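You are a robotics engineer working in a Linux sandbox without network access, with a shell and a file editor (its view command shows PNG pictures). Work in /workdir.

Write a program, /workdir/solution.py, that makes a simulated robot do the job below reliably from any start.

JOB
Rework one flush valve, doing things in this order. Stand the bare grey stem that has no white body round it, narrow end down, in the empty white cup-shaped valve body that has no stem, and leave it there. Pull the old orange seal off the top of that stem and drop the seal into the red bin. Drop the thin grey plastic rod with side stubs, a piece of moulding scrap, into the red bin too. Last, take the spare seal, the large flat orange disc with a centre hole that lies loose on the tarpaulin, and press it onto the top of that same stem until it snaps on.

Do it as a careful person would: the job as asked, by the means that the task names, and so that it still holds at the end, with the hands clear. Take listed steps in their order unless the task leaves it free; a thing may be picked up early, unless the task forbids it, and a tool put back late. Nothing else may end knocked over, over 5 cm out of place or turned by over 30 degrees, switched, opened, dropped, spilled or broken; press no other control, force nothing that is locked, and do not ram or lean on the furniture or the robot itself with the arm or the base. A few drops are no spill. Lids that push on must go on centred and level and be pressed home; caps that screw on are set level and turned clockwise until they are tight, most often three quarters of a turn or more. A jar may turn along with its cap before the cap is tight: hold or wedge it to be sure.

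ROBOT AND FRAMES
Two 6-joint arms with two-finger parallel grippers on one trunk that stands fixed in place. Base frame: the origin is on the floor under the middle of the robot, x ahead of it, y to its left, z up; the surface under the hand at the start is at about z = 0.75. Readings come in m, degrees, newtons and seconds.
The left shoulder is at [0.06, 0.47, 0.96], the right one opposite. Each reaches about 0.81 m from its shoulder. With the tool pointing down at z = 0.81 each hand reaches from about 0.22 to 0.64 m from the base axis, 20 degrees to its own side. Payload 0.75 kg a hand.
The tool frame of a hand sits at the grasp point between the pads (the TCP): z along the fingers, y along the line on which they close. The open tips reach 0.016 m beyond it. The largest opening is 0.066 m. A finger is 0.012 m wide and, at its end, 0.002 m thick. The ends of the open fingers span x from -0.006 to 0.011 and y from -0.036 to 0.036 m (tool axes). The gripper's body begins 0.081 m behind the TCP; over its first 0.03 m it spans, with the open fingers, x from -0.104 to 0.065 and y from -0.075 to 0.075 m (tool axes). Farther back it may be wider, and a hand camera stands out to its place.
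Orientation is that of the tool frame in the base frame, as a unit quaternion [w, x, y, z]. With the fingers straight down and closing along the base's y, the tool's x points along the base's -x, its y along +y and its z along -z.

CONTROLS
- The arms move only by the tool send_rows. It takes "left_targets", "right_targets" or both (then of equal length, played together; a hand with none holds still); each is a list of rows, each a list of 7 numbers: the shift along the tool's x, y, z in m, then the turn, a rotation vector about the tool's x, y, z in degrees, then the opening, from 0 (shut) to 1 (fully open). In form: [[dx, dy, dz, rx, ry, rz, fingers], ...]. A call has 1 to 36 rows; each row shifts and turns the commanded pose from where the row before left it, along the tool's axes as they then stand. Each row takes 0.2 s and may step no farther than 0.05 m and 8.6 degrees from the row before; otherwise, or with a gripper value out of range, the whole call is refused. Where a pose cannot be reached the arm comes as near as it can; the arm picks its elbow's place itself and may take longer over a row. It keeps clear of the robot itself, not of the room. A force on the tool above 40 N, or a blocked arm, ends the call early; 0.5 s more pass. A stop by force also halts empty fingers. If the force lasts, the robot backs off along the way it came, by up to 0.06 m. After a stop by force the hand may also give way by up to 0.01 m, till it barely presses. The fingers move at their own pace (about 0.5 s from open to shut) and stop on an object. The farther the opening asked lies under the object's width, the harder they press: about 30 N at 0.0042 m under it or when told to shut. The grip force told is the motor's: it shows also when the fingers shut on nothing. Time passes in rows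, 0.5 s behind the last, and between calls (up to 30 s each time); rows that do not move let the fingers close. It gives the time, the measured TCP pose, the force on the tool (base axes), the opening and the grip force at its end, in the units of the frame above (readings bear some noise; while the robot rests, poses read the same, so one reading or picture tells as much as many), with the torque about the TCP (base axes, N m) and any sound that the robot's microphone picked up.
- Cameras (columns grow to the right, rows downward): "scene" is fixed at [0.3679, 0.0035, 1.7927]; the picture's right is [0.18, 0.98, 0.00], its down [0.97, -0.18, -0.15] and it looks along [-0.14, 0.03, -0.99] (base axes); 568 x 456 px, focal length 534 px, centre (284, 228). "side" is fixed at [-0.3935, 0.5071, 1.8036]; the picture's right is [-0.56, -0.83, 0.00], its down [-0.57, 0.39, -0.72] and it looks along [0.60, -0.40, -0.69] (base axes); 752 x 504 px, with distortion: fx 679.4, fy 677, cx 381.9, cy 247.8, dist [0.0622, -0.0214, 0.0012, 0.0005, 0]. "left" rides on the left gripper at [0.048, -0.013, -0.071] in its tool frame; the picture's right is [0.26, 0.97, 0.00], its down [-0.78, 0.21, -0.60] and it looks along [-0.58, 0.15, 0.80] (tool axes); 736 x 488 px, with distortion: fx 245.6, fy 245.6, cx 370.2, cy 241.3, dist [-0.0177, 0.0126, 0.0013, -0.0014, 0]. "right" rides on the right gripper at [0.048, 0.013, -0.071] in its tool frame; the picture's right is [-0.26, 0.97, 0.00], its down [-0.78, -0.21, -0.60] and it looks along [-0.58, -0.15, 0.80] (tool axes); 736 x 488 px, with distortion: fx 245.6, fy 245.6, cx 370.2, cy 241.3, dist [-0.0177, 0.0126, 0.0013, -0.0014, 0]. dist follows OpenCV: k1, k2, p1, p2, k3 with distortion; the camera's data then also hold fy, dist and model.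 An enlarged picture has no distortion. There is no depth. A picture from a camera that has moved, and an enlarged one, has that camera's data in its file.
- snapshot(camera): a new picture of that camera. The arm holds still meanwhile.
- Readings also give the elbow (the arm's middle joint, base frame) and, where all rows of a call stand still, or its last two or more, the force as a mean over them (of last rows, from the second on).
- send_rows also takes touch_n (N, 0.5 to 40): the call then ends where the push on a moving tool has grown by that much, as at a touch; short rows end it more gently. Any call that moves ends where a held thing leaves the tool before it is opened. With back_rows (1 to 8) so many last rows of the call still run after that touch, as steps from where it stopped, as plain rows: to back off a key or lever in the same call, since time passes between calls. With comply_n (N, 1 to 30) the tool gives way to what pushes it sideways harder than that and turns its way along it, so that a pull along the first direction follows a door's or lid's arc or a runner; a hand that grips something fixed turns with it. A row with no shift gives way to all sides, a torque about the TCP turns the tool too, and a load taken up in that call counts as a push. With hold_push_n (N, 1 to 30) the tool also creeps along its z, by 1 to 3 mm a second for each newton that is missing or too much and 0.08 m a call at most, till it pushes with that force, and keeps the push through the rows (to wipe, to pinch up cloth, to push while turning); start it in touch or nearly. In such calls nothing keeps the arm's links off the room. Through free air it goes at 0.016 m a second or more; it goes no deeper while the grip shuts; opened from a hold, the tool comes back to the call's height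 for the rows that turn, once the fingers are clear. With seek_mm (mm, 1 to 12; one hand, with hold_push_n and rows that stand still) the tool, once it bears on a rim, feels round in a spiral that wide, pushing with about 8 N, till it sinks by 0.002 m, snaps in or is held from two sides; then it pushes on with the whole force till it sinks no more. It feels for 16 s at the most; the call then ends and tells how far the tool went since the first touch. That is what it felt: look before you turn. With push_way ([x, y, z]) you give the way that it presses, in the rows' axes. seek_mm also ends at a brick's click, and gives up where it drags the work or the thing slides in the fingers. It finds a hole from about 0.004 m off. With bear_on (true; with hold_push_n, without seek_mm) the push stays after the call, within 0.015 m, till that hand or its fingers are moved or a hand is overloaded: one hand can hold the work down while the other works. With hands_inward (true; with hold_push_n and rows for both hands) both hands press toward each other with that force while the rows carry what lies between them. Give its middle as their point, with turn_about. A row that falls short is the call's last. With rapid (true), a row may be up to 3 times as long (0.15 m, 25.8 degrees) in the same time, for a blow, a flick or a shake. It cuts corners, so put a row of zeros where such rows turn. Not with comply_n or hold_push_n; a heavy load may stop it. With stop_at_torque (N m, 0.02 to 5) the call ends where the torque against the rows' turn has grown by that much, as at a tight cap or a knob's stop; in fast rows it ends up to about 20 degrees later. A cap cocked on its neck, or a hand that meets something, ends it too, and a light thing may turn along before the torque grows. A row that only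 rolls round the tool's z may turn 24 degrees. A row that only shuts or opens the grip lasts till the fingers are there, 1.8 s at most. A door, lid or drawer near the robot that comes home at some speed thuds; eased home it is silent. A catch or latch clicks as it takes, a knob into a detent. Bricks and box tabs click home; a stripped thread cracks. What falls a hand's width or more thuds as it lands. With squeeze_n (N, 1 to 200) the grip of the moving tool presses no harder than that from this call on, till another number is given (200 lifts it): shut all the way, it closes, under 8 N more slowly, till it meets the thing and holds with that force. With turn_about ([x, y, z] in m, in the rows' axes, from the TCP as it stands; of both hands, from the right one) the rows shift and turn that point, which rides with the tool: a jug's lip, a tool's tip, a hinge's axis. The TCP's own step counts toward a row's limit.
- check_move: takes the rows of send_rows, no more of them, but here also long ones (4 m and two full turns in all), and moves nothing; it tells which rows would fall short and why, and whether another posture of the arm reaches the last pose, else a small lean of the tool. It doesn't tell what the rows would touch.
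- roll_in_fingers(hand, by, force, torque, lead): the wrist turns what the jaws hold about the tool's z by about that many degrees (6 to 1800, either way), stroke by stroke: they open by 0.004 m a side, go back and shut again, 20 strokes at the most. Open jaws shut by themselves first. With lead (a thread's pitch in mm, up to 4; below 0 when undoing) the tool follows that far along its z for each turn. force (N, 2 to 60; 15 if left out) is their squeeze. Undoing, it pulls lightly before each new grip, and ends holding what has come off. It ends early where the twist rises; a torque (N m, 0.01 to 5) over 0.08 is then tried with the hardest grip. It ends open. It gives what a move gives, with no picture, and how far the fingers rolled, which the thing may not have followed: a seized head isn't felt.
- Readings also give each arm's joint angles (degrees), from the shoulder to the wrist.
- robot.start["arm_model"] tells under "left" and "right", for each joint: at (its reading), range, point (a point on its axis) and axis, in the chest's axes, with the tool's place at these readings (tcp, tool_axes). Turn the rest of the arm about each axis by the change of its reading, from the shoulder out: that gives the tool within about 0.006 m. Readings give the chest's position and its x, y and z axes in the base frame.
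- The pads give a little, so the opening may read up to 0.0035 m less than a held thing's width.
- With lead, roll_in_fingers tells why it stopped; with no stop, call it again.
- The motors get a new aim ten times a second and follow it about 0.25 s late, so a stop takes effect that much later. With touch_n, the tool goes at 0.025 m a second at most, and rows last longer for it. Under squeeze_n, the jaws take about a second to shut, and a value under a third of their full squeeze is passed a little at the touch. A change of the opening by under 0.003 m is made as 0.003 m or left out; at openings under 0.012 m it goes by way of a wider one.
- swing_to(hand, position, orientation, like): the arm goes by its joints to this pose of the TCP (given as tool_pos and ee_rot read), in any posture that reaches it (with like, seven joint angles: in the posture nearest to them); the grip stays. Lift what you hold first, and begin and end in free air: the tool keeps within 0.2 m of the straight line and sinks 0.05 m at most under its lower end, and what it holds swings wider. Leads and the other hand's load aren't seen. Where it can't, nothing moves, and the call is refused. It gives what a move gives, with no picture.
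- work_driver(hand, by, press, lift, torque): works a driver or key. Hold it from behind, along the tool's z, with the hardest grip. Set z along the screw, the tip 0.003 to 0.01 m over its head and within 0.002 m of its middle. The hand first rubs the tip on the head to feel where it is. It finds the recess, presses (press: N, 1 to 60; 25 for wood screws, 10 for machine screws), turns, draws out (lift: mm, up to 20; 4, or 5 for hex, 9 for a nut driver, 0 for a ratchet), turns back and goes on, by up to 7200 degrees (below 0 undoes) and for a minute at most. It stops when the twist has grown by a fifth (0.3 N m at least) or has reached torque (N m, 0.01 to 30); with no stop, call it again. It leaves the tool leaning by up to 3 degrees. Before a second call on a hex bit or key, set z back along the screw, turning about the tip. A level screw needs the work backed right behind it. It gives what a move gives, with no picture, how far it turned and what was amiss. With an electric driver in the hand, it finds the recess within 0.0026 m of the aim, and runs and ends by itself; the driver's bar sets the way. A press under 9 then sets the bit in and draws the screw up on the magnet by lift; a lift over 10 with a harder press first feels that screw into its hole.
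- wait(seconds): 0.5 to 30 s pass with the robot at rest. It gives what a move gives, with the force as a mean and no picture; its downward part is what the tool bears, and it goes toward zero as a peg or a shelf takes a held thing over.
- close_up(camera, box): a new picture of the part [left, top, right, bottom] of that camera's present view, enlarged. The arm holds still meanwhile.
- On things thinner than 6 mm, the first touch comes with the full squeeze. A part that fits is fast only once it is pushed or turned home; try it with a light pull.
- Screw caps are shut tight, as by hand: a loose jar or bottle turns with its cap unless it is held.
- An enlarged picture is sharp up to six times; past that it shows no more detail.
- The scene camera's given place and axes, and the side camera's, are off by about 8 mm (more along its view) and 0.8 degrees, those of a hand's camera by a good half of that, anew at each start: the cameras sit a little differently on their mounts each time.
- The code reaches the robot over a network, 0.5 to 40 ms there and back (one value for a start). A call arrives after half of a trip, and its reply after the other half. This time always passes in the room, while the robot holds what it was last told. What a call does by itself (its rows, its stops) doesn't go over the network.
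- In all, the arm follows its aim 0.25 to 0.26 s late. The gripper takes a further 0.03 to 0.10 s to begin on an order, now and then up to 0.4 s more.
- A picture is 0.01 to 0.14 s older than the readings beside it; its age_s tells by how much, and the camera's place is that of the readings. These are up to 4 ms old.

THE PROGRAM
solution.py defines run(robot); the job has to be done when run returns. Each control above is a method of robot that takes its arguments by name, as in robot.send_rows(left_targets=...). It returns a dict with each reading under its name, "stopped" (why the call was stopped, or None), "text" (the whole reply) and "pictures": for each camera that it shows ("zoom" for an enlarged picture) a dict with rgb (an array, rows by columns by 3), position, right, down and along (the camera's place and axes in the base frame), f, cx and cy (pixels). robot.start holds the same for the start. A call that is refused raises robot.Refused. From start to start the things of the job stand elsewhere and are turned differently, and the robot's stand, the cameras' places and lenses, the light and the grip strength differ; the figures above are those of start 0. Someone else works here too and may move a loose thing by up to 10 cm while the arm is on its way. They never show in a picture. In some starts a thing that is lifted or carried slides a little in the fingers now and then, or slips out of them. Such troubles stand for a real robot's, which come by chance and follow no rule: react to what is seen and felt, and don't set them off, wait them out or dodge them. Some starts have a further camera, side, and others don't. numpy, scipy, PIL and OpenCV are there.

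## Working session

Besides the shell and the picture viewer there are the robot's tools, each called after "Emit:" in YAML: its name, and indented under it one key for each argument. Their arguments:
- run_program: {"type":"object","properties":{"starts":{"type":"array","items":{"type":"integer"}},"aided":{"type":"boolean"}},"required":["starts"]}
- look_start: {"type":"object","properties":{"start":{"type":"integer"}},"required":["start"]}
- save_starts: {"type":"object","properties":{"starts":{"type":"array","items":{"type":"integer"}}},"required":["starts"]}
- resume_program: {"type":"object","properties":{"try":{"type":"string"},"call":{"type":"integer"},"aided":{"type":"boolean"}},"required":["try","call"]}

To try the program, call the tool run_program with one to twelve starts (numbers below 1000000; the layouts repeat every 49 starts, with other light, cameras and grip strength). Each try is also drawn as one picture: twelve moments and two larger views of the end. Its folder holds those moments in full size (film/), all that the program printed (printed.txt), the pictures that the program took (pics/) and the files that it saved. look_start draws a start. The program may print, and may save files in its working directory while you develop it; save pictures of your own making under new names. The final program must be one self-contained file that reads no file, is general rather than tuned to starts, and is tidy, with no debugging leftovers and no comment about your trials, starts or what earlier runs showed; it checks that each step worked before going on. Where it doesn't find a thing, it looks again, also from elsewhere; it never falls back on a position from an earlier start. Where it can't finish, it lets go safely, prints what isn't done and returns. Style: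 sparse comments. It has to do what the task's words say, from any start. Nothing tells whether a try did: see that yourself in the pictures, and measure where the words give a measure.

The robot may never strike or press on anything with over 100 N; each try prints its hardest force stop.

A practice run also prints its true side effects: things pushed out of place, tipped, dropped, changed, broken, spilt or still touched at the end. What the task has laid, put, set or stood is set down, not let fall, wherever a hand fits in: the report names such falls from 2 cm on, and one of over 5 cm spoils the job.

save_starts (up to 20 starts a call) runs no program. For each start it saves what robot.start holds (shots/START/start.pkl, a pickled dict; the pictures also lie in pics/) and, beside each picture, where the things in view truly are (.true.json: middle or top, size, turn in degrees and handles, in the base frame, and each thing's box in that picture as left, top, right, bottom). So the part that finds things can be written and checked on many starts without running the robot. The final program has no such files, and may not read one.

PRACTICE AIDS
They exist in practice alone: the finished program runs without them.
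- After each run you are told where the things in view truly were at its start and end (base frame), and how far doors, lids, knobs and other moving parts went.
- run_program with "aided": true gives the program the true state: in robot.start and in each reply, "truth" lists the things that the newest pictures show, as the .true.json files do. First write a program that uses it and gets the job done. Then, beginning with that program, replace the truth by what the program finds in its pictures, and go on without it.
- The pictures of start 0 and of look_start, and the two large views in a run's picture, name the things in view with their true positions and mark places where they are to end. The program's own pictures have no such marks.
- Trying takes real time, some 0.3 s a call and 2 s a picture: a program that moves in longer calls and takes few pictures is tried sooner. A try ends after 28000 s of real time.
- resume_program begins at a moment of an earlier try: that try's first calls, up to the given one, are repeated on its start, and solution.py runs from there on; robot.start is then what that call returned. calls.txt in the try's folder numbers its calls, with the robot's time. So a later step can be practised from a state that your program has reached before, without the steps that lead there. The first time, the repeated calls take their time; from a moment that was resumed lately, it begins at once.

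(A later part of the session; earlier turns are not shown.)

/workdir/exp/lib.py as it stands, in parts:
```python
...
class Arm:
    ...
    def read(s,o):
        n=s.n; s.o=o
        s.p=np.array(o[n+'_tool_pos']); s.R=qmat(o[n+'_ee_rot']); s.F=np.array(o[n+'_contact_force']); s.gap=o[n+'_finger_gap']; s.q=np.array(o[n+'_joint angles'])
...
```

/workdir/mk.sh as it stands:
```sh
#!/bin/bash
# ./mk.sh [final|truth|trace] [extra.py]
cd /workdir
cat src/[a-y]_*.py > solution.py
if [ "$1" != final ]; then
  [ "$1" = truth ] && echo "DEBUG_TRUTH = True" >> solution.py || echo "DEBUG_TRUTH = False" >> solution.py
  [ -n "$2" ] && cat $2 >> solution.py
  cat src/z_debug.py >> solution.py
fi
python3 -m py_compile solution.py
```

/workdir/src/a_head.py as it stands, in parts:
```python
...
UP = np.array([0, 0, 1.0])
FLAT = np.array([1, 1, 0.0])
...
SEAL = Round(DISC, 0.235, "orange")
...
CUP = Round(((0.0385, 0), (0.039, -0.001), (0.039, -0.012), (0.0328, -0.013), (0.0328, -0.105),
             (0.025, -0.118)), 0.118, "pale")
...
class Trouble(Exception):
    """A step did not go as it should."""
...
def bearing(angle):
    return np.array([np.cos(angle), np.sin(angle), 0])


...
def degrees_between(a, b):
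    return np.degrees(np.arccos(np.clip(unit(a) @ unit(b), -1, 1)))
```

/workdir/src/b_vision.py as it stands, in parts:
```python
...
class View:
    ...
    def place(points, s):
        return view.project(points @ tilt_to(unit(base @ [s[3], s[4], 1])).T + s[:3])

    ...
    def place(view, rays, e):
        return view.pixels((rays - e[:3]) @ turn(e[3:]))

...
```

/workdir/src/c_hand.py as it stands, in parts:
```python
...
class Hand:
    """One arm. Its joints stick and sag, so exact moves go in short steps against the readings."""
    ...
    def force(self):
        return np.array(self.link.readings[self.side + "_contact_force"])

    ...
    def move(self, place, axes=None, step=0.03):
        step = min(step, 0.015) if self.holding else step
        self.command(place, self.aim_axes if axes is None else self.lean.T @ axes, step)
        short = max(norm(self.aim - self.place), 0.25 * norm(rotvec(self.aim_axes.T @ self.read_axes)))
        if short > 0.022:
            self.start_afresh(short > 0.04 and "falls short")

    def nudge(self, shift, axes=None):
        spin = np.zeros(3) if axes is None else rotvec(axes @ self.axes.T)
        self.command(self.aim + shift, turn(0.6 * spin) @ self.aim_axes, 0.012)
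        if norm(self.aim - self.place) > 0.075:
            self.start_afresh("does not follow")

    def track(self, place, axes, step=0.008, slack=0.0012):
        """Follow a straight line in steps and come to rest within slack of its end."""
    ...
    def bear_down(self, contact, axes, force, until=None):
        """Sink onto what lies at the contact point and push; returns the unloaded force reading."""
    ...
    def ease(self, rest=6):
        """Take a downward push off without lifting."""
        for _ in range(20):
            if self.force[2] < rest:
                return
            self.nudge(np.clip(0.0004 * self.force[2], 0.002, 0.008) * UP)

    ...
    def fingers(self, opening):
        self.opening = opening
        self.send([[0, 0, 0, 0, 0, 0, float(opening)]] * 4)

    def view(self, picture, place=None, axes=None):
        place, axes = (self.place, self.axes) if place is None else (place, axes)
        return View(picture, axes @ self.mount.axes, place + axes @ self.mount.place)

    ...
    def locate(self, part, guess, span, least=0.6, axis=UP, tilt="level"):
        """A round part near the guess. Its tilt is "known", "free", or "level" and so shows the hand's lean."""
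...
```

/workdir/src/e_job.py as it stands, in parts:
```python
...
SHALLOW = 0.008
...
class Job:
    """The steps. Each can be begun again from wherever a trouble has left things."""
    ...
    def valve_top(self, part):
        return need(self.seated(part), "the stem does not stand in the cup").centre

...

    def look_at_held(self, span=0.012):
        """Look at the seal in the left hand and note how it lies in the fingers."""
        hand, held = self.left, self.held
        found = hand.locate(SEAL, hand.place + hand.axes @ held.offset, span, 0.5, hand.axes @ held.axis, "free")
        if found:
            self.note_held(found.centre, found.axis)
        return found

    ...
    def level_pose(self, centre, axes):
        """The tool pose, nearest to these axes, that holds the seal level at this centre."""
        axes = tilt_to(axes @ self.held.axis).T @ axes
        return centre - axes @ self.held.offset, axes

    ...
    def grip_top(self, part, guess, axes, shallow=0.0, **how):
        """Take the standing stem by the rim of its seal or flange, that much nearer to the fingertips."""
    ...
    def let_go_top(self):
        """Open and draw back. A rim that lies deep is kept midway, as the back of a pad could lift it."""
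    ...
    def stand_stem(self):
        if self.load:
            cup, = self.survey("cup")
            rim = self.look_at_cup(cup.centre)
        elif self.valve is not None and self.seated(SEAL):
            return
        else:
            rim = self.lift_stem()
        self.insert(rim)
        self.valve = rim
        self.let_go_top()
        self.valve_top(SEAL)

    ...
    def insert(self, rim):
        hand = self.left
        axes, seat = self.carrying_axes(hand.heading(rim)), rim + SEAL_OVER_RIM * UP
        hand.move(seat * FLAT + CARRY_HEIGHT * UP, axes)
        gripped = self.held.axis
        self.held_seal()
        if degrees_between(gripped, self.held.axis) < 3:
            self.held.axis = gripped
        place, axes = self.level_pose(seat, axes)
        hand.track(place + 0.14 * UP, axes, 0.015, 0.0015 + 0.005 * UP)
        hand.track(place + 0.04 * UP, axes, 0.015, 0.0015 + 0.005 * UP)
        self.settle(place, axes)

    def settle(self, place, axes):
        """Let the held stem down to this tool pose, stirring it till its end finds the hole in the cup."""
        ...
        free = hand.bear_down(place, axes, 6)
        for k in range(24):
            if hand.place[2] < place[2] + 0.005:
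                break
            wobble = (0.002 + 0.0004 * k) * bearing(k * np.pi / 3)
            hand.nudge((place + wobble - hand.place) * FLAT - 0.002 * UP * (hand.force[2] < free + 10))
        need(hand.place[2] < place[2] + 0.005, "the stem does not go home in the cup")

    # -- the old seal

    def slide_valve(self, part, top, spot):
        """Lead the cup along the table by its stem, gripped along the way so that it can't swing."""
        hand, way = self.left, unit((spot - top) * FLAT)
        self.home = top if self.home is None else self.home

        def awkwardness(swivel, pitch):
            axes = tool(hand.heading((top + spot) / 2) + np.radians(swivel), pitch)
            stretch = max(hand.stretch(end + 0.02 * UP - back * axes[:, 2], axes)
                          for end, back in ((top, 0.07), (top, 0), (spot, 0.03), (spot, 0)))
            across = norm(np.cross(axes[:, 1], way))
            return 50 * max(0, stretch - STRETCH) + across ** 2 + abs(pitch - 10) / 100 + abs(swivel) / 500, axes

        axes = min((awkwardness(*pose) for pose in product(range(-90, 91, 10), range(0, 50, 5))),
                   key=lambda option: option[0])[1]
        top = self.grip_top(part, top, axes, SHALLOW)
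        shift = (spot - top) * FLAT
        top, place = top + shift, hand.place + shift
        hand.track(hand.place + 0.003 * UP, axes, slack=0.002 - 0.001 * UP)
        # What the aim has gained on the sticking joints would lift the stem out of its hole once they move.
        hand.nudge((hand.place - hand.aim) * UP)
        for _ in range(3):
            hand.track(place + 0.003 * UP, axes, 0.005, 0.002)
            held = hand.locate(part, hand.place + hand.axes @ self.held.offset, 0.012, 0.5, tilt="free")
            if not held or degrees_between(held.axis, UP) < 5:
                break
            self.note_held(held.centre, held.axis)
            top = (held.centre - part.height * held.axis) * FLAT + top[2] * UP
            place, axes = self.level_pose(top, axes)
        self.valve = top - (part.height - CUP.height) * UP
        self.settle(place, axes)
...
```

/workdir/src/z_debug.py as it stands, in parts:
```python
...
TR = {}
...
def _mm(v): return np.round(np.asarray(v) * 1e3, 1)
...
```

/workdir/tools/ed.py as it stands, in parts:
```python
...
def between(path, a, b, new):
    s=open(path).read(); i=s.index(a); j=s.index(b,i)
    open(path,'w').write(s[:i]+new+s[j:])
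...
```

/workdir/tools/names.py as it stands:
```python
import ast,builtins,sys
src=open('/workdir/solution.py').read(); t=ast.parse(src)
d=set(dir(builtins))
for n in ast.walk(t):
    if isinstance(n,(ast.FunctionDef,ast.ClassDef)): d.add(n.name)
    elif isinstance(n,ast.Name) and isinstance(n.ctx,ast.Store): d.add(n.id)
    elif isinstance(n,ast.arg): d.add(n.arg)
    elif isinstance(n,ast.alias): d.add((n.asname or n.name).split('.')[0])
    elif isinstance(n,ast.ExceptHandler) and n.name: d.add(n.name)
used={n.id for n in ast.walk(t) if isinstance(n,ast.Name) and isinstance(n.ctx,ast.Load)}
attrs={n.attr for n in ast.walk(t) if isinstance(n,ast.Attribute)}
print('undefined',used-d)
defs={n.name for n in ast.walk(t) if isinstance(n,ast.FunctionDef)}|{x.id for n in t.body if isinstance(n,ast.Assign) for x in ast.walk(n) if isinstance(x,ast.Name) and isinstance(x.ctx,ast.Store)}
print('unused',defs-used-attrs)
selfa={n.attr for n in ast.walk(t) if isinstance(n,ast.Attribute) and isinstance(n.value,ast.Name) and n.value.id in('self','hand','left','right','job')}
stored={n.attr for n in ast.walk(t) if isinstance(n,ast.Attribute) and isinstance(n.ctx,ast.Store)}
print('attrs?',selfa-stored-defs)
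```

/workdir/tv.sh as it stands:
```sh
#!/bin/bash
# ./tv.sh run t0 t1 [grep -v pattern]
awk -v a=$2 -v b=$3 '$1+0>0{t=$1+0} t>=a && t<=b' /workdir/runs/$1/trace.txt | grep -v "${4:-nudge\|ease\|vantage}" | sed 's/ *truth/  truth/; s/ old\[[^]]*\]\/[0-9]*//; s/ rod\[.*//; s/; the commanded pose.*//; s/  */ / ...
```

Emit:
resume_program:
  try: "045_start1134"
  call: 99
  aided: true

```text
start 1134: the program ran to its end; ended at 350 s after 307 calls; force stops 0; side effects: none; picture: runs/048_start1134/film.png
truly, at the start (base frame, m): pull-out valve stem middle [0.43, 0.08, 0.869], turned -90.0 degrees; take-apart flush valve middle [0.35, 0.22, 0.809], turned -90.0 degrees; orange seal middle [0.43, 0.08, 0.985], turned -90.0 degrees; reject bin middle [0.32, -0.17, 0.812], turned 0.0 degrees; plastic sprue middle [0.24, 0.099, 0.753], turned 4.0 degrees; spare seal middle [0.5, 0.2, 0.752], turned -90.0 degrees; rubber washer middle [0.527, -0.113, 0.79], turned 25.0 degrees; rubber washer middle [0.507, -0.136, 0.778], turned 122.0 degrees; rubber washer middle [0.514, -0.142, 0.778], turned 87.0 degrees; rubber washer middle [0.538, -0.104, 0.789], turned 144.0 degrees; rubber washer middle [0.521, -0.152, 0.779], turned 82.0 degrees; rubber washer middle [0.527, -0.16, 0.779], turned -179.0 degrees; rubber washer middle [0.536, -0.173, 0.778], turned -121.0 degrees; rubber washer middle [0.589, -0.134, 0.806], turned -51.0 degrees; rubber washer middle [0.562, -0.139, 0.774], turned -118.0 degrees; rubber washer middle [0.548, -0.183, 0.776], turned -64.0 degrees
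truly, at the end (base frame, m): pull-out valve stem middle [0.347, 0.203, 0.869], turned -83.0 degrees; take-apart flush valve middle [0.347, 0.203, 0.809], turned -94.0 degrees; orange seal middle [0.296, -0.135, 0.756], turned -110.0 degrees; reject bin middle [0.32, -0.17, 0.812], turned 0.0 degrees; plastic sprue middle [0.296, -0.157, 0.761], turned 113.0 degrees; spare seal middle [0.347, 0.203, 0.985], turned -101.0 degrees; finished flush valve middle [0.428, 0.627, 0.809], turned -170.0 degrees; valve stem middle [0.423, 0.621, 0.807], slid to 0.0015 (shut 0.0, open -0.032); valve base middle [0.547, -0.347, 0.784], turned 131.0 degrees
truly, parts that move: valve stem slides from 0 (shut) to -32 (open) mm: 1.5 at the start, 0.4 to 1.5 on the way, 1.5 at the end
Done.
Done.
```

```bash
cd /workdir && awk '/== bin_seal/{exit} {print}' runs/048_start1134/trace.txt | sed 's/  */ /g; s/ old\[.*//' | cut -c1-130 | awk '/L fingers 0 /{n++} n==1' | head -70
```

```text
 104.7 L fingers 0 0.0563 [0.349 0.215 0.9947] F [0.1 0.7 6.9]
 105.4 L nudge [0. 0. 3.] at [348. 215.9 994.8] F [-8.8 9.9 -4. ]
 106.1 L nudge [ 0.4 -0.4 2.9] at [347.6 216.3 995.7] F [-6.8 9. -4.2]
 106.8 L nudge [ 0.6 -0.5 2. ] at [348.4 215.3 998.3] F [-10. 11.1 -6.3]
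 106.8 L track [0.349 0.215 0.9977] err [-0.6 0.3 0.6] off [ 2.4 -1.7 -1. ] F [-10. 11.1 -6.3]
 107.5 L nudge [-0. 0. 1.] at [348.5 215.1 998.5] F [-7.5 8.5 -6.6]
 108.3 L nudge [ 0.7 -4.1 -0.2] at [349.2 211.4 999.1] F [-10.3 12.6 -5.8]
 109.0 L nudge [ 0.7 -4.5 -0.9] at [350.3 206.9 997.7] F [-9.6 12.5 -5.6]
 109.7 L nudge [ 0.3 -4.2 0.3] at [350.1 202.2 998.6] F [-10.1 12.7 -6.5]
 110.4 L nudge [ 1.2 -3.6 -0.7] at [352.1 199.9 998.1] F [-8.6 12.9 -5.7]
 111.2 L nudge [-0.1 -5.4 -0.4] at [351. 193.8 997.4] F [-9.9 13.4 -7. ]
 111.2 L track [0.352 0.1945 0.9977] err [-1. -0.7 -0.3] off [ 2.6 -2.1 -1. ] F [-9.9 13.4 -7. ]
 111.2 L locate SEAL [0.3492 0.1936 0.9876] d [ 0.3 0.7 -0.1] n [0.1 0.3] fit 0.97
 112.1 L nudge [ 0.7 0.5 -2. ] at [351. 192.6 997.5] F [-4.4 4.1 1.8]
 112.8 L nudge [ 0.7 1.3 -2. ] at [353.4 192.9 997. ] F [-1.9 0.6 4. ]
 113.5 L nudge [-1. 1.1 -2. ] at [353.2 193.1 995.5] F [-0.8 1.6 1.8]
 114.2 L nudge [-0.9 1. -2. ] at [353.6 193. 994.7] F [ 0.3 -0.4 5.2]
 114.9 L nudge [-1.1 1. -2. ] at [353.8 192.9 994.7] F [ 9.2 -9.3 15.6]
 114.9 L bear at [ 1.8 -1.6 0. ] free 4 F [ 9.2 -9.3 15.6] off [-1.8 3.7 -8.3]
 115.7 L nudge [0. 0. 6.2] at [352.6 193.4 994.6] F [-1.9 4.1 -3.2]
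 115.7 L ease [0.3526 0.1934 0.9946] F [-1.9 4.1 -3.2]
 117.2 L fingers 1 0.0661 [0.3513 0.1953 0.9945] F [-3.7 4.8 -1.8]
 117.9 L nudge [-0.8 -0.2 6.9] at [350. 196.5 996.6] F [-7.3 7.7 -6.2]
 118.6 L nudge [-0.3 -1.5 11.8] at [ 350.7 195.7 1006.6] F [-6.4 8.7 -7.7]
 119.3 L nudge [-1.9 -0.9 8.7] at [ 348.9 194.5 1009.5] F [ 2. -0.2 -4.9]
 120.2 L nudge [-0.9 0.2 12.7] at [ 348. 194.4 1020. ] F [ 0. 0.4 -9.5]
 121.0 L nudge [-0.8 0.1 9.1] at [ 347.3 194.3 1030.3] F [ 0.2 0.6 -10.3]
 121.0 L track [0.3472 0.1945 1.0291] err [ 0.1 -0.2 1.2] off [-0. -0. 11.6] F [ 0.2 0.6 -10.3]
 121.0 L let go
 124.0 L locate SEAL [0.3508 0.1932 0.9845] d [ 0.8 -0.4 -0.4] n [-0.1 0.5] fit 0.93
 124.0 L locate CUP [0.352 0.192 0.8677] d [ 1.3 -1.3 0.2] n [0. 0.] fit 0.57
 truth stem[0.351, 0.197, 0.869]/0 cup[0.351, 0.196, 0.809]/0
 truth stem[0.351, 0.197, 0.869]/0 cup[0.351, 0.196, 0.809]/0
 129.5 R swing [0.2919 0.0557 0.9732] [66.2, 21.6, 0.0, 113.6, -0.1, -36.3, 0.1]
 130.5 R locate SEAL_FROM_BELOW [0.3496 0.1963 0.9854] d [-1.2 3. 0.9] n [-3.2 0.8] fit 0.77
 133.9 R track [0.3199 0.1279 0.9549] err [-0.9 0.6 0.6] off [0.8 2.4 8.8] F [ -6.5 -14.2 3.6]
 133.9 R locate SEAL_FROM_BELOW [0.3497 0.1953 0.9856] d [ 0.2 -1. 0.2] n [0.1 0.1] fit 0.83
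 137.8 R track [0.3299 0.1498 0.9476] err [-0.2 0.5 -1.6] off [ 0.6 -0.2 11.9] F [2.8 5.7 2.1]
 137.8 R locate SEAL_FROM_BELOW [0.3499 0.1951 0.9857] d [ 0.1 -0.1 0.1] n [0.2 0.3] fit 0.71
 139.4 R track [0.3349 0.1607 0.9441] err [1. 0. 0.5] off [ 1.1 2.6 11.2] F [ -6.5 -17. 3.4]
 143.7 R track [0.3484 0.1918 0.9339] err [ 1.7 -0.1 -1.3] off [-0.1 4. 12.1] F [ -7.6 -19.7 3.6]
 145.6 R fingers 0 0.0519 [0.3504 0.1924 0.9332] F [ -3.3 -10.3 4.4]
 truth stem[0.351, 0.197, 0.869]/0 cup[0.351, 0.197, 0.809]/0
 146.4 L locate SEAL [0.3525 0.1935 0.9847] d [1.8 0.2 0.2] n [0.1 0.1] fit 0.92
 151.0 L track [0.3484 0.1974 1.0345] err [-0.9 1.3 -1.6] off [ 3.1 -2.4 -2. ] F [-10.8 13.1 -8.6]
 151.0 L locate SEAL [0.3516 0.1942 0.9843] d [-1. 0.7 -0.4] n [-0.7 -0.1] fit 0.96
 156.3 L track [0.3503 0.1954 1.0115] err [-0.6 -0.3 -1.2] off [ 2.2 -1.7 4.9] F [-5.8 5.2 -7.8]
 156.3 L locate SEAL [0.3512 0.1949 0.9844] d [-0.4 0.8 0. ] n [-0.1 0. ] fit 1.00
 159.9 L track [0.3533 0.1929 0.9849] err [-0.8 -0.3 -0.1] off [ 1.2 1.6 -7.6] F [ 0.9 -0.5 7.1]
```

```bash
cd /workdir && cat > tests/slides.py <<'E'
def _pull(s):
    left = s.left
    top = s.valve_top(SEAL); home = top
    rng = np.random.default_rng(2)
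    Z = []
    _n = Hand.nudge
    def n(h, d, axes=None):
        _n(h, d, axes); Z.append(h.place[2])
    Hand.nudge = n
    _f = Hand.fingers
    def f(h, o):
        if o == 1 and Z: print("SLIDE z rise max", _mm(max(Z) - s.grasp.place[2]), "min", _mm(min(Z) - s.grasp.place[2]), "n", len(Z))
        _f(h, o); Z.clear()
    Hand.fingers = f
    for k in range(10):
        spot = home if k % 2 else home + rng.uniform(0.03, 0.11) * bearing(np.radians(rng.uniform(-130, -60)))
        top = s.slide_valve(SEAL, top, spot)
        print("SLIDE", k, "err", _mm(top - spot), "cup", TR["take-apart flush valve"]["centre"], TR["take-apart flush valve"]["tilt"])
    raise SystemExit
Job.pull_seal = _pull
E
grep -h "== stand_stem" runs/045_start1154/trace.txt runs/045_start1133/trace.txt; cat runs/045_start1134/state_stand_stem.txt tests/slides.py > /tmp/x.py; ./mk.sh truth /tmp/x.py
```

```text
== stand_stem done at call 112, 94 s
== stand_stem done at call 85, 75 s
```

Emit:
resume_program:
  try: "045_start1134"
  call: 99
  aided: true

```text
start 1134: the program ran to its end; ended at 491 s after 581 calls; force stops 0; side effects: none; picture: runs/049_start1134/film.png
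truly, at the start (base frame, m): pull-out valve stem middle [0.43, 0.08, 0.869], turned -90.0 degrees; take-apart flush valve middle [0.35, 0.22, 0.809], turned -90.0 degrees; orange seal middle [0.43, 0.08, 0.985], turned -90.0 degrees; reject bin middle [0.32, -0.17, 0.812], turned 0.0 degrees; plastic sprue middle [0.24, 0.099, 0.753], turned 4.0 degrees; spare seal middle [0.5, 0.2, 0.752], turned -90.0 degrees; rubber washer middle [0.527, -0.113, 0.79], turned 25.0 degrees; rubber washer middle [0.507, -0.136, 0.778], turned 122.0 degrees; rubber washer middle [0.514, -0.142, 0.778], turned 87.0 degrees; rubber washer middle [0.538, -0.104, 0.789], turned 144.0 degrees; rubber washer middle [0.521, -0.152, 0.779], turned 82.0 degrees; rubber washer middle [0.527, -0.16, 0.779], turned -179.0 degrees; rubber washer middle [0.536, -0.173, 0.778], turned -121.0 degrees; rubber washer middle [0.589, -0.134, 0.806], turned -51.0 degrees; rubber washer middle [0.562, -0.139, 0.774], turned -118.0 degrees; rubber washer middle [0.548, -0.183, 0.776], turned -64.0 degrees
truly, at the end (base frame, m): pull-out valve stem middle [0.349, 0.219, 0.869], turned -83.0 degrees; take-apart flush valve middle [0.348, 0.218, 0.809], turned -94.0 degrees; orange seal middle [0.349, 0.219, 0.985], turned -83.0 degrees; reject bin middle [0.32, -0.17, 0.812], turned 0.0 degrees; plastic sprue middle [0.24, 0.099, 0.753], turned 4.0 degrees; spare seal middle [0.5, 0.2, 0.752], turned -90.0 degrees; valve base middle [0.547, -0.347, 0.784], turned 131.0 degrees
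truly, parts that move: valve stem slides from 0 (shut) to -32 (open) mm: 1.5 at the start, 1.5 to 1.5 on the way, 1.5 at the end
SystemExit
```

```bash
cd /workdir && grep "SLIDE" runs/049_start1134/trace.txt | sed 's/  */ /g' | paste - - ; grep -B1 "bear at" runs/049_start1134/trace.txt | grep locate | sed 's/  */ /g'; cat runs/045_start1154/state_stand_stem.txt tests/slides.py > /tmp/x.py; ./mk.sh truth /tmp/x.py
```

```text
SLIDE z rise max 4.1 min -1.1 n 19	SLIDE 0 err [ 1. -1.3 -0.4] cup [0.332, 0.168, 0.809] 0
SLIDE z rise max 4.2 min 0.0 n 28	SLIDE 1 err [ 1.9 -3.7 0.1] cup [0.349, 0.214, 0.809] 0
SLIDE z rise max 6.4 min -0.7 n 28	SLIDE 2 err [ 3.5 -2. -0.2] cup [0.299, 0.136, 0.809] 0
SLIDE z rise max 4.4 min 0.0 n 35	SLIDE 3 err [ 2.9 -5.4 0. ] cup [0.351, 0.213, 0.809] 0
SLIDE z rise max 4.2 min -0.7 n 25	SLIDE 4 err [ 0.6 -1.6 -0.5] cup [0.363, 0.139, 0.809] 0
SLIDE z rise max 4.1 min -0.2 n 33	SLIDE 5 err [ 0.5 -0.6 -0.2] cup [0.348, 0.218, 0.809] 0
SLIDE z rise max 5.2 min -0.3 n 33	SLIDE 6 err [ 4.1 -5. -0.3] cup [0.325, 0.176, 0.809] 0
SLIDE z rise max 5.4 min -0.2 n 24	SLIDE 7 err [ 1.8 -4.5 0.2] cup [0.35, 0.214, 0.809] 0
SLIDE z rise max 4.7 min -0.2 n 23	SLIDE 8 err [ 1.1 -0.6 -0.5] cup [0.355, 0.165, 0.809] 0
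SLIDE z rise max 4.1 min 0.2 n 23	SLIDE 9 err [1.9 0.8 0. ] cup [0.348, 0.218, 0.809] 0
 110.8 L locate SEAL [0.3311 0.1652 0.988 ] d [ 0.8 -0.4 0.8] n [-0.1 -0.1] fit 0.95
 150.2 L locate SEAL [0.3478 0.2143 0.9886] d [0.4 0.3 0.1] n [-0.1 0.5] fit 0.94
 198.4 L locate SEAL [0.2956 0.1318 0.9873] d [ 0.6 -1.2 -0.2] n [-1. 0.7] fit 0.94
 238.9 L locate SEAL [0.3477 0.2158 0.9864] d [ 0.1 0. -0.1] n [-0.5 0.1] fit 0.95
 279.6 L locate SEAL [0.3615 0.1368 0.9883] d [-0.2 0.5 0.2] n [ 0.3 -0. ] fit 0.99
 319.6 L locate SEAL [0.3477 0.2161 0.9878] d [0.7 0.4 0.1] n [ 0.3 -0.1] fit 0.99
 367.3 L locate SEAL [0.3216 0.1768 0.9885] d [ 0.7 -0.4 0.6] n [-0.7 0.4] fit 0.92
 400.7 L locate SEAL [0.3474 0.2138 0.9877] d [0.2 0.4 0.1] n [-0.1 0.5] fit 0.97
 437.2 L locate SEAL [0.3537 0.1628 0.9893] d [0.5 0.2 0.2] n [ 0. -0.2] fit 0.97
 477.2 L locate SEAL [0.3473 0.2136 0.9871] d [ 0. 0.8 -0.2] n [-0.2 -0.2] fit 0.99
```

Emit:
resume_program:
  try: "045_start1154"
  call: 112
  aided: true

```text
start 1154: the program ran to its end; ended at 520 s after 612 calls; force stops 0; side effects: none; picture: runs/050_start1154/film.png
truly, at the start (base frame, m): pull-out valve stem middle [0.53, 0.08, 0.869], turned -90.0 degrees; take-apart flush valve middle [0.45, 0.22, 0.809], turned -90.0 degrees; orange seal middle [0.53, 0.08, 0.985], turned -90.0 degrees; reject bin middle [0.42, -0.17, 0.812], turned 0.0 degrees; plastic sprue middle [0.3, 0.031, 0.753], turned 150.0 degrees; spare seal middle [0.6, 0.2, 0.752], turned -90.0 degrees
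truly, at the end (base frame, m): pull-out valve stem middle [0.447, 0.224, 0.869], turned -81.0 degrees; take-apart flush valve middle [0.448, 0.225, 0.809], turned -92.0 degrees; orange seal middle [0.447, 0.224, 0.985], turned -81.0 degrees; reject bin middle [0.42, -0.17, 0.812], turned 0.0 degrees; plastic sprue middle [0.3, 0.031, 0.753], turned 150.0 degrees; spare seal middle [0.6, 0.2, 0.752], turned -90.0 degrees
truly, parts that move: valve stem slides from 0 (shut) to -32 (open) mm: 1.5 at the start, 1.5 to 1.5 on the way, 1.5 at the end
SystemExit
```

```bash
cd /workdir && grep "SLIDE" runs/050_start1154/trace.txt | sed 's/  */ /g' | paste - - ; grep -B1 "bear at" runs/050_start1154/trace.txt | grep locate | sed 's/  */ /g'; ./tv.sh 045_start1134 95 130 "ease\|vantage" | head -30
```

```text
SLIDE z rise max 4.2 min 0.0 n 21	SLIDE 0 err [-1.7 1.7 0.2] cup [0.427, 0.179, 0.809] 0
SLIDE z rise max 3.3 min -0.1 n 27	SLIDE 1 err [0.5 1.5 0.1] cup [0.447, 0.224, 0.809] 0
SLIDE z rise max 5.0 min 0.2 n 29	SLIDE 2 err [-2.3 2. -0. ] cup [0.39, 0.146, 0.809] 0
SLIDE z rise max 5.4 min 0.1 n 32	SLIDE 3 err [ 6.8 -1.8 -0.1] cup [0.452, 0.222, 0.809] 0
SLIDE z rise max 4.0 min 0.0 n 27	SLIDE 4 err [-1. 0.7 -0.1] cup [0.461, 0.15, 0.809] 0
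SLIDE z rise max 4.2 min -0.3 n 33	SLIDE 5 err [ 4.5 1. -0.1] cup [0.451, 0.224, 0.809] 0
SLIDE z rise max 4.5 min 0.0 n 31	SLIDE 6 err [ 2.4 -0.4 -0.2] cup [0.421, 0.187, 0.809] 0
SLIDE z rise max 3.7 min -0.1 n 29	SLIDE 7 err [ 3. -0.8 -0.3] cup [0.45, 0.223, 0.809] 0
SLIDE z rise max 3.1 min -0.1 n 29	SLIDE 8 err [-6.6 1.2 0.1] cup [0.445, 0.176, 0.809] 0
SLIDE z rise max 4.6 min -0.2 n 29	SLIDE 9 err [1.4 0.5 0.4] cup [0.448, 0.225, 0.809] 0
 128.3 L locate SEAL [0.4319 0.1772 0.9878] d [-0.3 0. 0.4] n [ 0.4 -0.4] fit 0.82
 164.8 L locate SEAL [0.4491 0.2255 0.9871] d [ 0.3 0.4 -0.1] n [0.5 0.3] fit 0.91
 210.3 L locate SEAL [0.397 0.1444 0.9866] d [ 0.8 -0. -0. ] n [ 0.1 -0.1] fit 0.83
 251.1 L locate SEAL [0.4491 0.2244 0.987 ] d [ 0.1 -0.5 -0.5] n [-0.3 0.1] fit 0.88
 293.7 L locate SEAL [0.4655 0.1479 0.9882] d [ 1. 0.1 -0.3] n [-0.2 0.3] fit 0.91
 334.3 L locate SEAL [0.449 0.2249 0.9888] d [ 0.2 -0.1 -0. ] n [-0.7 -0. ] fit 0.91
 374.0 L locate SEAL [0.4247 0.1899 0.9872] d [0.3 0.7 0. ] n [-0.7 0.5] fit 0.86
 416.3 L locate SEAL [0.4501 0.2259 0.9866] d [ 0.1 0.1 -0.4] n [ 0.6 -0.2] fit 0.87
 465.2 L locate SEAL [0.4558 0.1732 0.9886] d [ 0.8 -0.4 -0. ] n [ 1.2 -0.3] fit 0.91
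 501.6 L locate SEAL [0.4489 0.2246 0.9898] d [ 0. -0.3 -0.1] n [-0. 0.] fit 0.91
 96.7 L track [0.3485 0.2142 0.9933] err [ 0.7 -0.3 1.9] off [ 0.3 1.3 -8.6] F [ 1.4 -2.8 6.7]
 98.2 L fingers 0 0.0563 [0.3494 0.214 0.995 ] F [-4.6 4. 3.5]
 104.7 L track [0.3494 0.214 0.998 ] err [ 0.3 -0.5 -0.5] off [ 1.9 -0.8 7. ] F [ 2.9 -2.6 -2.8]
 117.0 L track [0.3529 0.1929 0.9975] err [-0.7 -0.8 0.1] off [-2. 2.5 8. ] F [ 12.1 -13. 2.1]
 117.0 L locate SEAL [0.3507 0.1923 0.9927] d [1. 0.2 5.2] n [-0.3 -7.4] fit 0.97
 122.0 L track [0.3533 0.2223 0.9976] err [-0.1 -1.4 1.7] off [0.6 5.2 1.6] F [ 9.7 -14.1 5.5]
 125.0 L bear at [0.3 1. 2.8] free 5.5 F [ 4.5 -6.6 9.8] off [-0.1 2.8 -6.2]
 127.2 L fingers 1 0.0661 [0.3515 0.2246 0.9992] F [-4.6 3.3 -2. ]
 129.6 TEXT call 161 heard: thud
```

```bash
cd /workdir && cat > tests/slides_high.py <<'E'
def _pull(s):
    left = s.left
    top = s.valve_top(SEAL); home = top
    rng = np.random.default_rng(2)
    K = [0]
    _t0 = Hand.track
    def t(h, place, *a, **k):
        if K[0] > 0: K[0] -= 1; place = place + 0.0065 * UP
        _t0(h, place, *a, **k)
    Hand.track = t
    _f = Hand.fingers
    def f(h, o):
        _f(h, o); K[0] = 2 * (o == 0)
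    Hand.fingers = f
    for k in range(6):
        spot = home if k % 2 else home + rng.uniform(0.03, 0.11) * bearing(np.radians(rng.uniform(-130, -60)))
        top = s.slide_valve(SEAL, top, spot)
        print("SLIDE", k, "err", _mm(top - spot), "cup", TR["take-apart flush valve"]["centre"], TR["take-apart flush valve"]["tilt"])
    raise SystemExit
Job.pull_seal = _pull
E
cat runs/045_start1134/state_stand_stem.txt tests/slides_high.py > /tmp/x.py; ./mk.sh truth /tmp/x.py
```

```text
(no output)
```

Emit:
resume_program:
  try: "045_start1134"
  call: 99
  aided: true

```text
start 1134: the program ran to its end; ended at 325 s after 294 calls; force stops 0; side effects: open valve was pushed out of place; open valve stem is still touched; picture: runs/051_start1134/film.png
truly, at the start (base frame, m): pull-out valve stem middle [0.43, 0.08, 0.869], turned -90.0 degrees; take-apart flush valve middle [0.35, 0.22, 0.809], turned -90.0 degrees; orange seal middle [0.43, 0.08, 0.985], turned -90.0 degrees; reject bin middle [0.32, -0.17, 0.812], turned 0.0 degrees; plastic sprue middle [0.24, 0.099, 0.753], turned 4.0 degrees; spare seal middle [0.5, 0.2, 0.752], turned -90.0 degrees; rubber washer middle [0.527, -0.113, 0.79], turned 25.0 degrees; rubber washer middle [0.507, -0.136, 0.778], turned 122.0 degrees; rubber washer middle [0.514, -0.142, 0.778], turned 87.0 degrees; rubber washer middle [0.538, -0.104, 0.789], turned 144.0 degrees; rubber washer middle [0.521, -0.152, 0.779], turned 82.0 degrees; rubber washer middle [0.527, -0.16, 0.779], turned -179.0 degrees; rubber washer middle [0.536, -0.173, 0.778], turned -121.0 degrees; rubber washer middle [0.589, -0.134, 0.806], turned -51.0 degrees; rubber washer middle [0.562, -0.139, 0.774],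 turned -118.0 degrees; rubber washer middle [0.548, -0.183, 0.776], turned -64.0 degrees
truly, at the end (base frame, m): pull-out valve stem middle [0.253, 0.139, 0.818], turned -89.0 degrees; take-apart flush valve middle [0.275, 0.153, 0.793], turned -88.0 degrees; orange seal middle [0.161, 0.092, 0.871], turned -89.0 degrees; reject bin middle [0.32, -0.17, 0.812], turned 0.0 degrees; plastic sprue middle [0.24, 0.099, 0.753], turned 4.0 degrees; finished flush valve middle [0.428, 0.627, 0.809], turned -170.0 degrees; valve stem middle [0.423, 0.621, 0.807], slid to 0.0015 (shut 0.0, open -0.032); valve base middle [0.547, -0.347, 0.784], turned 131.0 degrees
truly, parts that move: valve stem slides from 0 (shut) to -32 (open) mm: 1.5 at the start, -2.3 to 1.5 on the way, 1.5 at the end
Trouble: the stem can't be found.
Trouble: the stem can't be found.
Trouble: the stem can't be found.
Trouble: the stem can't be found.
Trouble: the stem can't be found.
Trouble: the stem can't be found.
Trouble: the stem can't be found.
Trouble: the stem can't be found.
Trouble: the stem can't be found.
Trouble: the stem can't be found.
Trouble: the stem can't be found.
Trouble: the stem can't be found.
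Not done: pulling the old seal off; dropping the old seal into the bin; sliding the valve back to its place; dropping the sprue into the bin; pressing the spare seal on.
Not done: pulling the old seal off; dropping the old seal into the bin; sliding the valve back to its place; dropping the sprue into the bin; pressing the spare seal on.
```

```bash
cd /workdir && awk '/Trouble/{exit} {print}' runs/051_start1134/trace.txt | grep -v "ease\|nudge" | sed 's/  */ /g; s/ old\[.*//' | cut -c1-140 | tail -n +8 | head -70
```

```text
 90.0 L locate SEAL [0.3469 0.2147 0.9847] d [0.4 0.5 0.2] n [0.2 0.1] fit 1.00
 93.0 L track [0.3483 0.214 0.9931] err [ 0.7 0.4 -0.8] off [-0.5 0.8 -8.2] F [ 1.7 -2.1 7.3]
 94.5 L fingers 0 0.0563 [0.349 0.2143 0.9919] F [ 0. -0.3 7. ]
 100.2 L track [0.349 0.2143 1.0014] err [-1. -1.9 -0.2] off [1.1 1.8 8.1] F [ 8. -9.4 -1. ]
 109.7 L track [0.3327 0.1654 1.0014] err [ 0.4 -1.7 1. ] off [ -4.4 1.1 -10.9] F [-0.1 1.1 10.7]
 109.7 L locate SEAL [0.331 0.1647 0.9952] d [0. 0.6 0. ] n [ 0.6 -0.2] fit 0.93
 110.5 L bear at [-0.1 -1.7 10.5] free 10.7 F [ 7.1 -5.9 20.5] off [ -4.1 2.3 -14.4]
 129.2 L fingers 1 0.0658 [0.3226 0.1822 0.99 ] F [-2.6 3.6 0.3]
 133.2 L track [0.3193 0.184 1.0247] err [-0.6 0.4 -0.9] off [ 2.2 1.2 11.9] F [ 0.5 1.2 -9.1]
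 133.2 L let go
 135.7 L locate SEAL NONE [0.3306 0.1658 0.9847]
 147.4 L glance stemNone
```

```bash
cd /workdir && python3 - <<'E'
import glob,re
out=[]
for f in sorted(glob.glob('runs/0[2-4]*_start*/trace.txt')):
    s=open(f).read()
    if '== prepare' not in s: continue
    L=s.split('== stand_stem')[0].split('\n')
    for i,l in enumerate(L):
        if ' bear at' in l:
            m=[float(x) for x in re.findall(r'-?\d+\.\d*',l)]
            nx=next((x for x in L[i+1:] if 'ease' in x),'0.0')
            out.append((f[5:18],m[1:4],round(float(nx.split()[0])-m[0],1))); break
print(len(out)); print([o for o in out if o[1][2]>3])
E
```

```text
48
[('028_start8/tr', [3.6, -2.3, 16.1], 8.1), ('030_start988/', [2.6, -1.1, 11.7], 19.5), ('045_start1154', [1.5, -2.4, 9.8], 10.1)]
```

```bash
cd /workdir && python3 - <<'E'
from tools.ed import *
between(J,"        self.settle(place, axes)\n\n    def settle","    # -- the old seal",'''        self.settle(SEAL, seat, place, axes)

    def settle(self, part, top, place, axes):
        """Let the held stem down and stir it into the cup's hole; else lift it, centre it anew and try again."""
        hand, rise = self.left, (part.height - CUP.height) * UP
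        for _ in range(6):
            free = hand.bear_down(place, axes, 6)
            for k in range(12):
                if hand.place[2] < place[2] + 0.005:
                    break
                wobble = (0.002 + 0.0004 * k) * bearing(k * np.pi / 3)
                hand.nudge((place + wobble - hand.place) * FLAT - 0.002 * UP * (hand.force[2] < free + 10))
            held = self.look_at_held(part=part)
            if hand.place[2] < place[2] + 0.005 and not (held and degrees_between(held.axis, UP) > 5):
                self.valve = top - rise
                return
            hand.ease()
            hand.track(*self.level_pose(top + 0.02 * UP, axes), 0.005, 0.002)
            rim = hand.locate(CUP, top - rise, 0.02, 0.3, tilt="known")
            if rim:
                ray = rim.centre - rim.view.place
                top = rim.view.place + ray * (top - rise - rim.view.place)[2] / ray[2] + rise
            place, axes = self.level_pose(top, axes)
            hand.track(place + 0.02 * UP, axes, 0.005, 0.001 + 0.002 * UP)
        raise Trouble("the stem does not go home in the cup")

''')
between(J,"        top = self.grip_top(part, top, axes, SHALLOW)\n        shift","        self.let_go_top()\n        return self.valve_top(part)",'''        top = self.grip_top(part, top, axes, SHALLOW)
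        shift = (spot - top) * FLAT
        hand.track(hand.place + 0.003 * UP, axes, slack=0.002 - 0.001 * UP)
        # What the aim has gained on the sticking joints would lift the stem out of its hole once they move.
        hand.nudge((hand.place - hand.aim) * UP)
        hand.track(self.grasp.place + shift + 0.003 * UP, axes, 0.005, 0.002)
        self.settle(part, top + shift, self.grasp.place + shift, axes)
''')
sub(J,'''        self.insert(rim)
        self.valve = rim
''','''        self.insert(rim)
''')
sub(J,'''    def look_at_held(self, span=0.012):
        """Look at the seal in the left hand and note how it lies in the fingers."""
        hand, held = self.left, self.held
        found = hand.locate(SEAL, hand.place''','''    def look_at_held(self, span=0.012, part=SEAL):
        """Look at the rim in the left hand and note how it lies in the fingers."""
        hand, held = self.left, self.held
        found = hand.locate(part, hand.place''')
E
cat runs/045_start1134/state_stand_stem.txt tests/slides_high.py > /tmp/x.py; ./mk.sh truth /tmp/x.py; python3 tools/names.py
```

```text
undefined set()
unused {'__getattr__'}
attrs? set()
```

Emit:
resume_program:
  try: "045_start1134"
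  call: 99
  aided: true

```text
start 1134: the program ran to its end; ended at 297 s after 266 calls; force stops 1, the hardest at 40 N; side effects: open valve was pushed out of place; picture: runs/052_start1134/film.png
truly, at the start (base frame, m): pull-out valve stem middle [0.43, 0.08, 0.869], turned -90.0 degrees; take-apart flush valve middle [0.35, 0.22, 0.809], turned -90.0 degrees; orange seal middle [0.43, 0.08, 0.985], turned -90.0 degrees; reject bin middle [0.32, -0.17, 0.812], turned 0.0 degrees; plastic sprue middle [0.24, 0.099, 0.753], turned 4.0 degrees; spare seal middle [0.5, 0.2, 0.752], turned -90.0 degrees; rubber washer middle [0.527, -0.113, 0.79], turned 25.0 degrees; rubber washer middle [0.507, -0.136, 0.778], turned 122.0 degrees; rubber washer middle [0.514, -0.142, 0.778], turned 87.0 degrees; rubber washer middle [0.538, -0.104, 0.789], turned 144.0 degrees; rubber washer middle [0.521, -0.152, 0.779], turned 82.0 degrees; rubber washer middle [0.527, -0.16, 0.779], turned -179.0 degrees; rubber washer middle [0.536, -0.173, 0.778], turned -121.0 degrees; rubber washer middle [0.589, -0.134, 0.806], turned -51.0 degrees; rubber washer middle [0.562, -0.139, 0.774], turned -118.0 degrees; rubber washer middle [0.548, -0.183, 0.776], turned -64.0 degrees
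truly, at the end (base frame, m): pull-out valve stem middle [0.48, 0.127, 0.776], turned -124.0 degrees; take-apart flush valve middle [0.419, 0.179, 0.786], turned -124.0 degrees; orange seal middle [0.576, 0.061, 0.781], turned -124.0 degrees; reject bin middle [0.32, -0.17, 0.812], turned 0.0 degrees; plastic sprue middle [0.24, 0.099, 0.753], turned 4.0 degrees; finished flush valve middle [0.428, 0.627, 0.809], turned -170.0 degrees; valve stem middle [0.423, 0.621, 0.807], slid to 0.0015 (shut 0.0, open -0.032); valve base middle [0.547, -0.347, 0.784], turned 131.0 degrees
truly, parts that move: valve stem slides from 0 (shut) to -32 (open) mm: 1.5 at the start, -2.3 to 1.5 on the way, 1.5 at the end
the left arm was stopped: stopped in row 1 (left hand): the force on the tool passed its limit at 40 N (the readings are from after the stop); the commanded pose is now the measured one.
Trouble: the stem can't be found.
Trouble: the stem can't be found.
Trouble: the stem can't be found.
Trouble: the stem can't be found.
Trouble: the stem can't be found.
Trouble: the stem can't be found.
Trouble: the stem can't be found.
Trouble: the stem can't be found.
Trouble: the stem can't be found.
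Trouble: the stem can't be found.
Trouble: the stem can't be found.
Not done: pulling the old seal off; dropping the old seal into the bin; sliding the valve back to its place; dropping the sprue into the bin; pressing the spare seal on.
Not done: pulling the old seal off; dropping the old seal into the bin; sliding the valve back to its place; dropping the sprue into the bin; pressing the spare seal on.
```

```bash
cd /workdir && awk '/Trouble/{exit} {print}' runs/052_start1134/trace.txt | grep -v "ease\|nudge" | sed 's/  */ /g; s/ old\[.*//' | cut -c1-140 | tail -n +10 | head -70
```

```text
 94.5 L fingers 0 0.0563 [0.349 0.2136 0.9923] F [-1.1 -0.2 6.7]
 99.6 L track [0.349 0.2136 1.0018] err [ 0.6 -0.5 -0.4] off [-0. 0.2 10.2] F [ 7.1 -6. -2.8]
 110.3 L track [0.3326 0.1646 1.0018] err [-0.3 -1.9 0.6] off [ -5.8 1.5 -16. ] F [ 7.9 -7.8 23.6]
 111.8 L bear at [ 1.7 -0.6 9.9] free 23.6 F [ 8.9 -9.5 30. ] off [ -7.6 1.5 -22.6]
 117.8 TEXT call 151 stops so far: 1, the hardest at 40 N
 117.8 TEXT call 151 stopped in row 1 (left hand): the force on the tool passed its limit at 40 N (the readings are from after the stop); th
```

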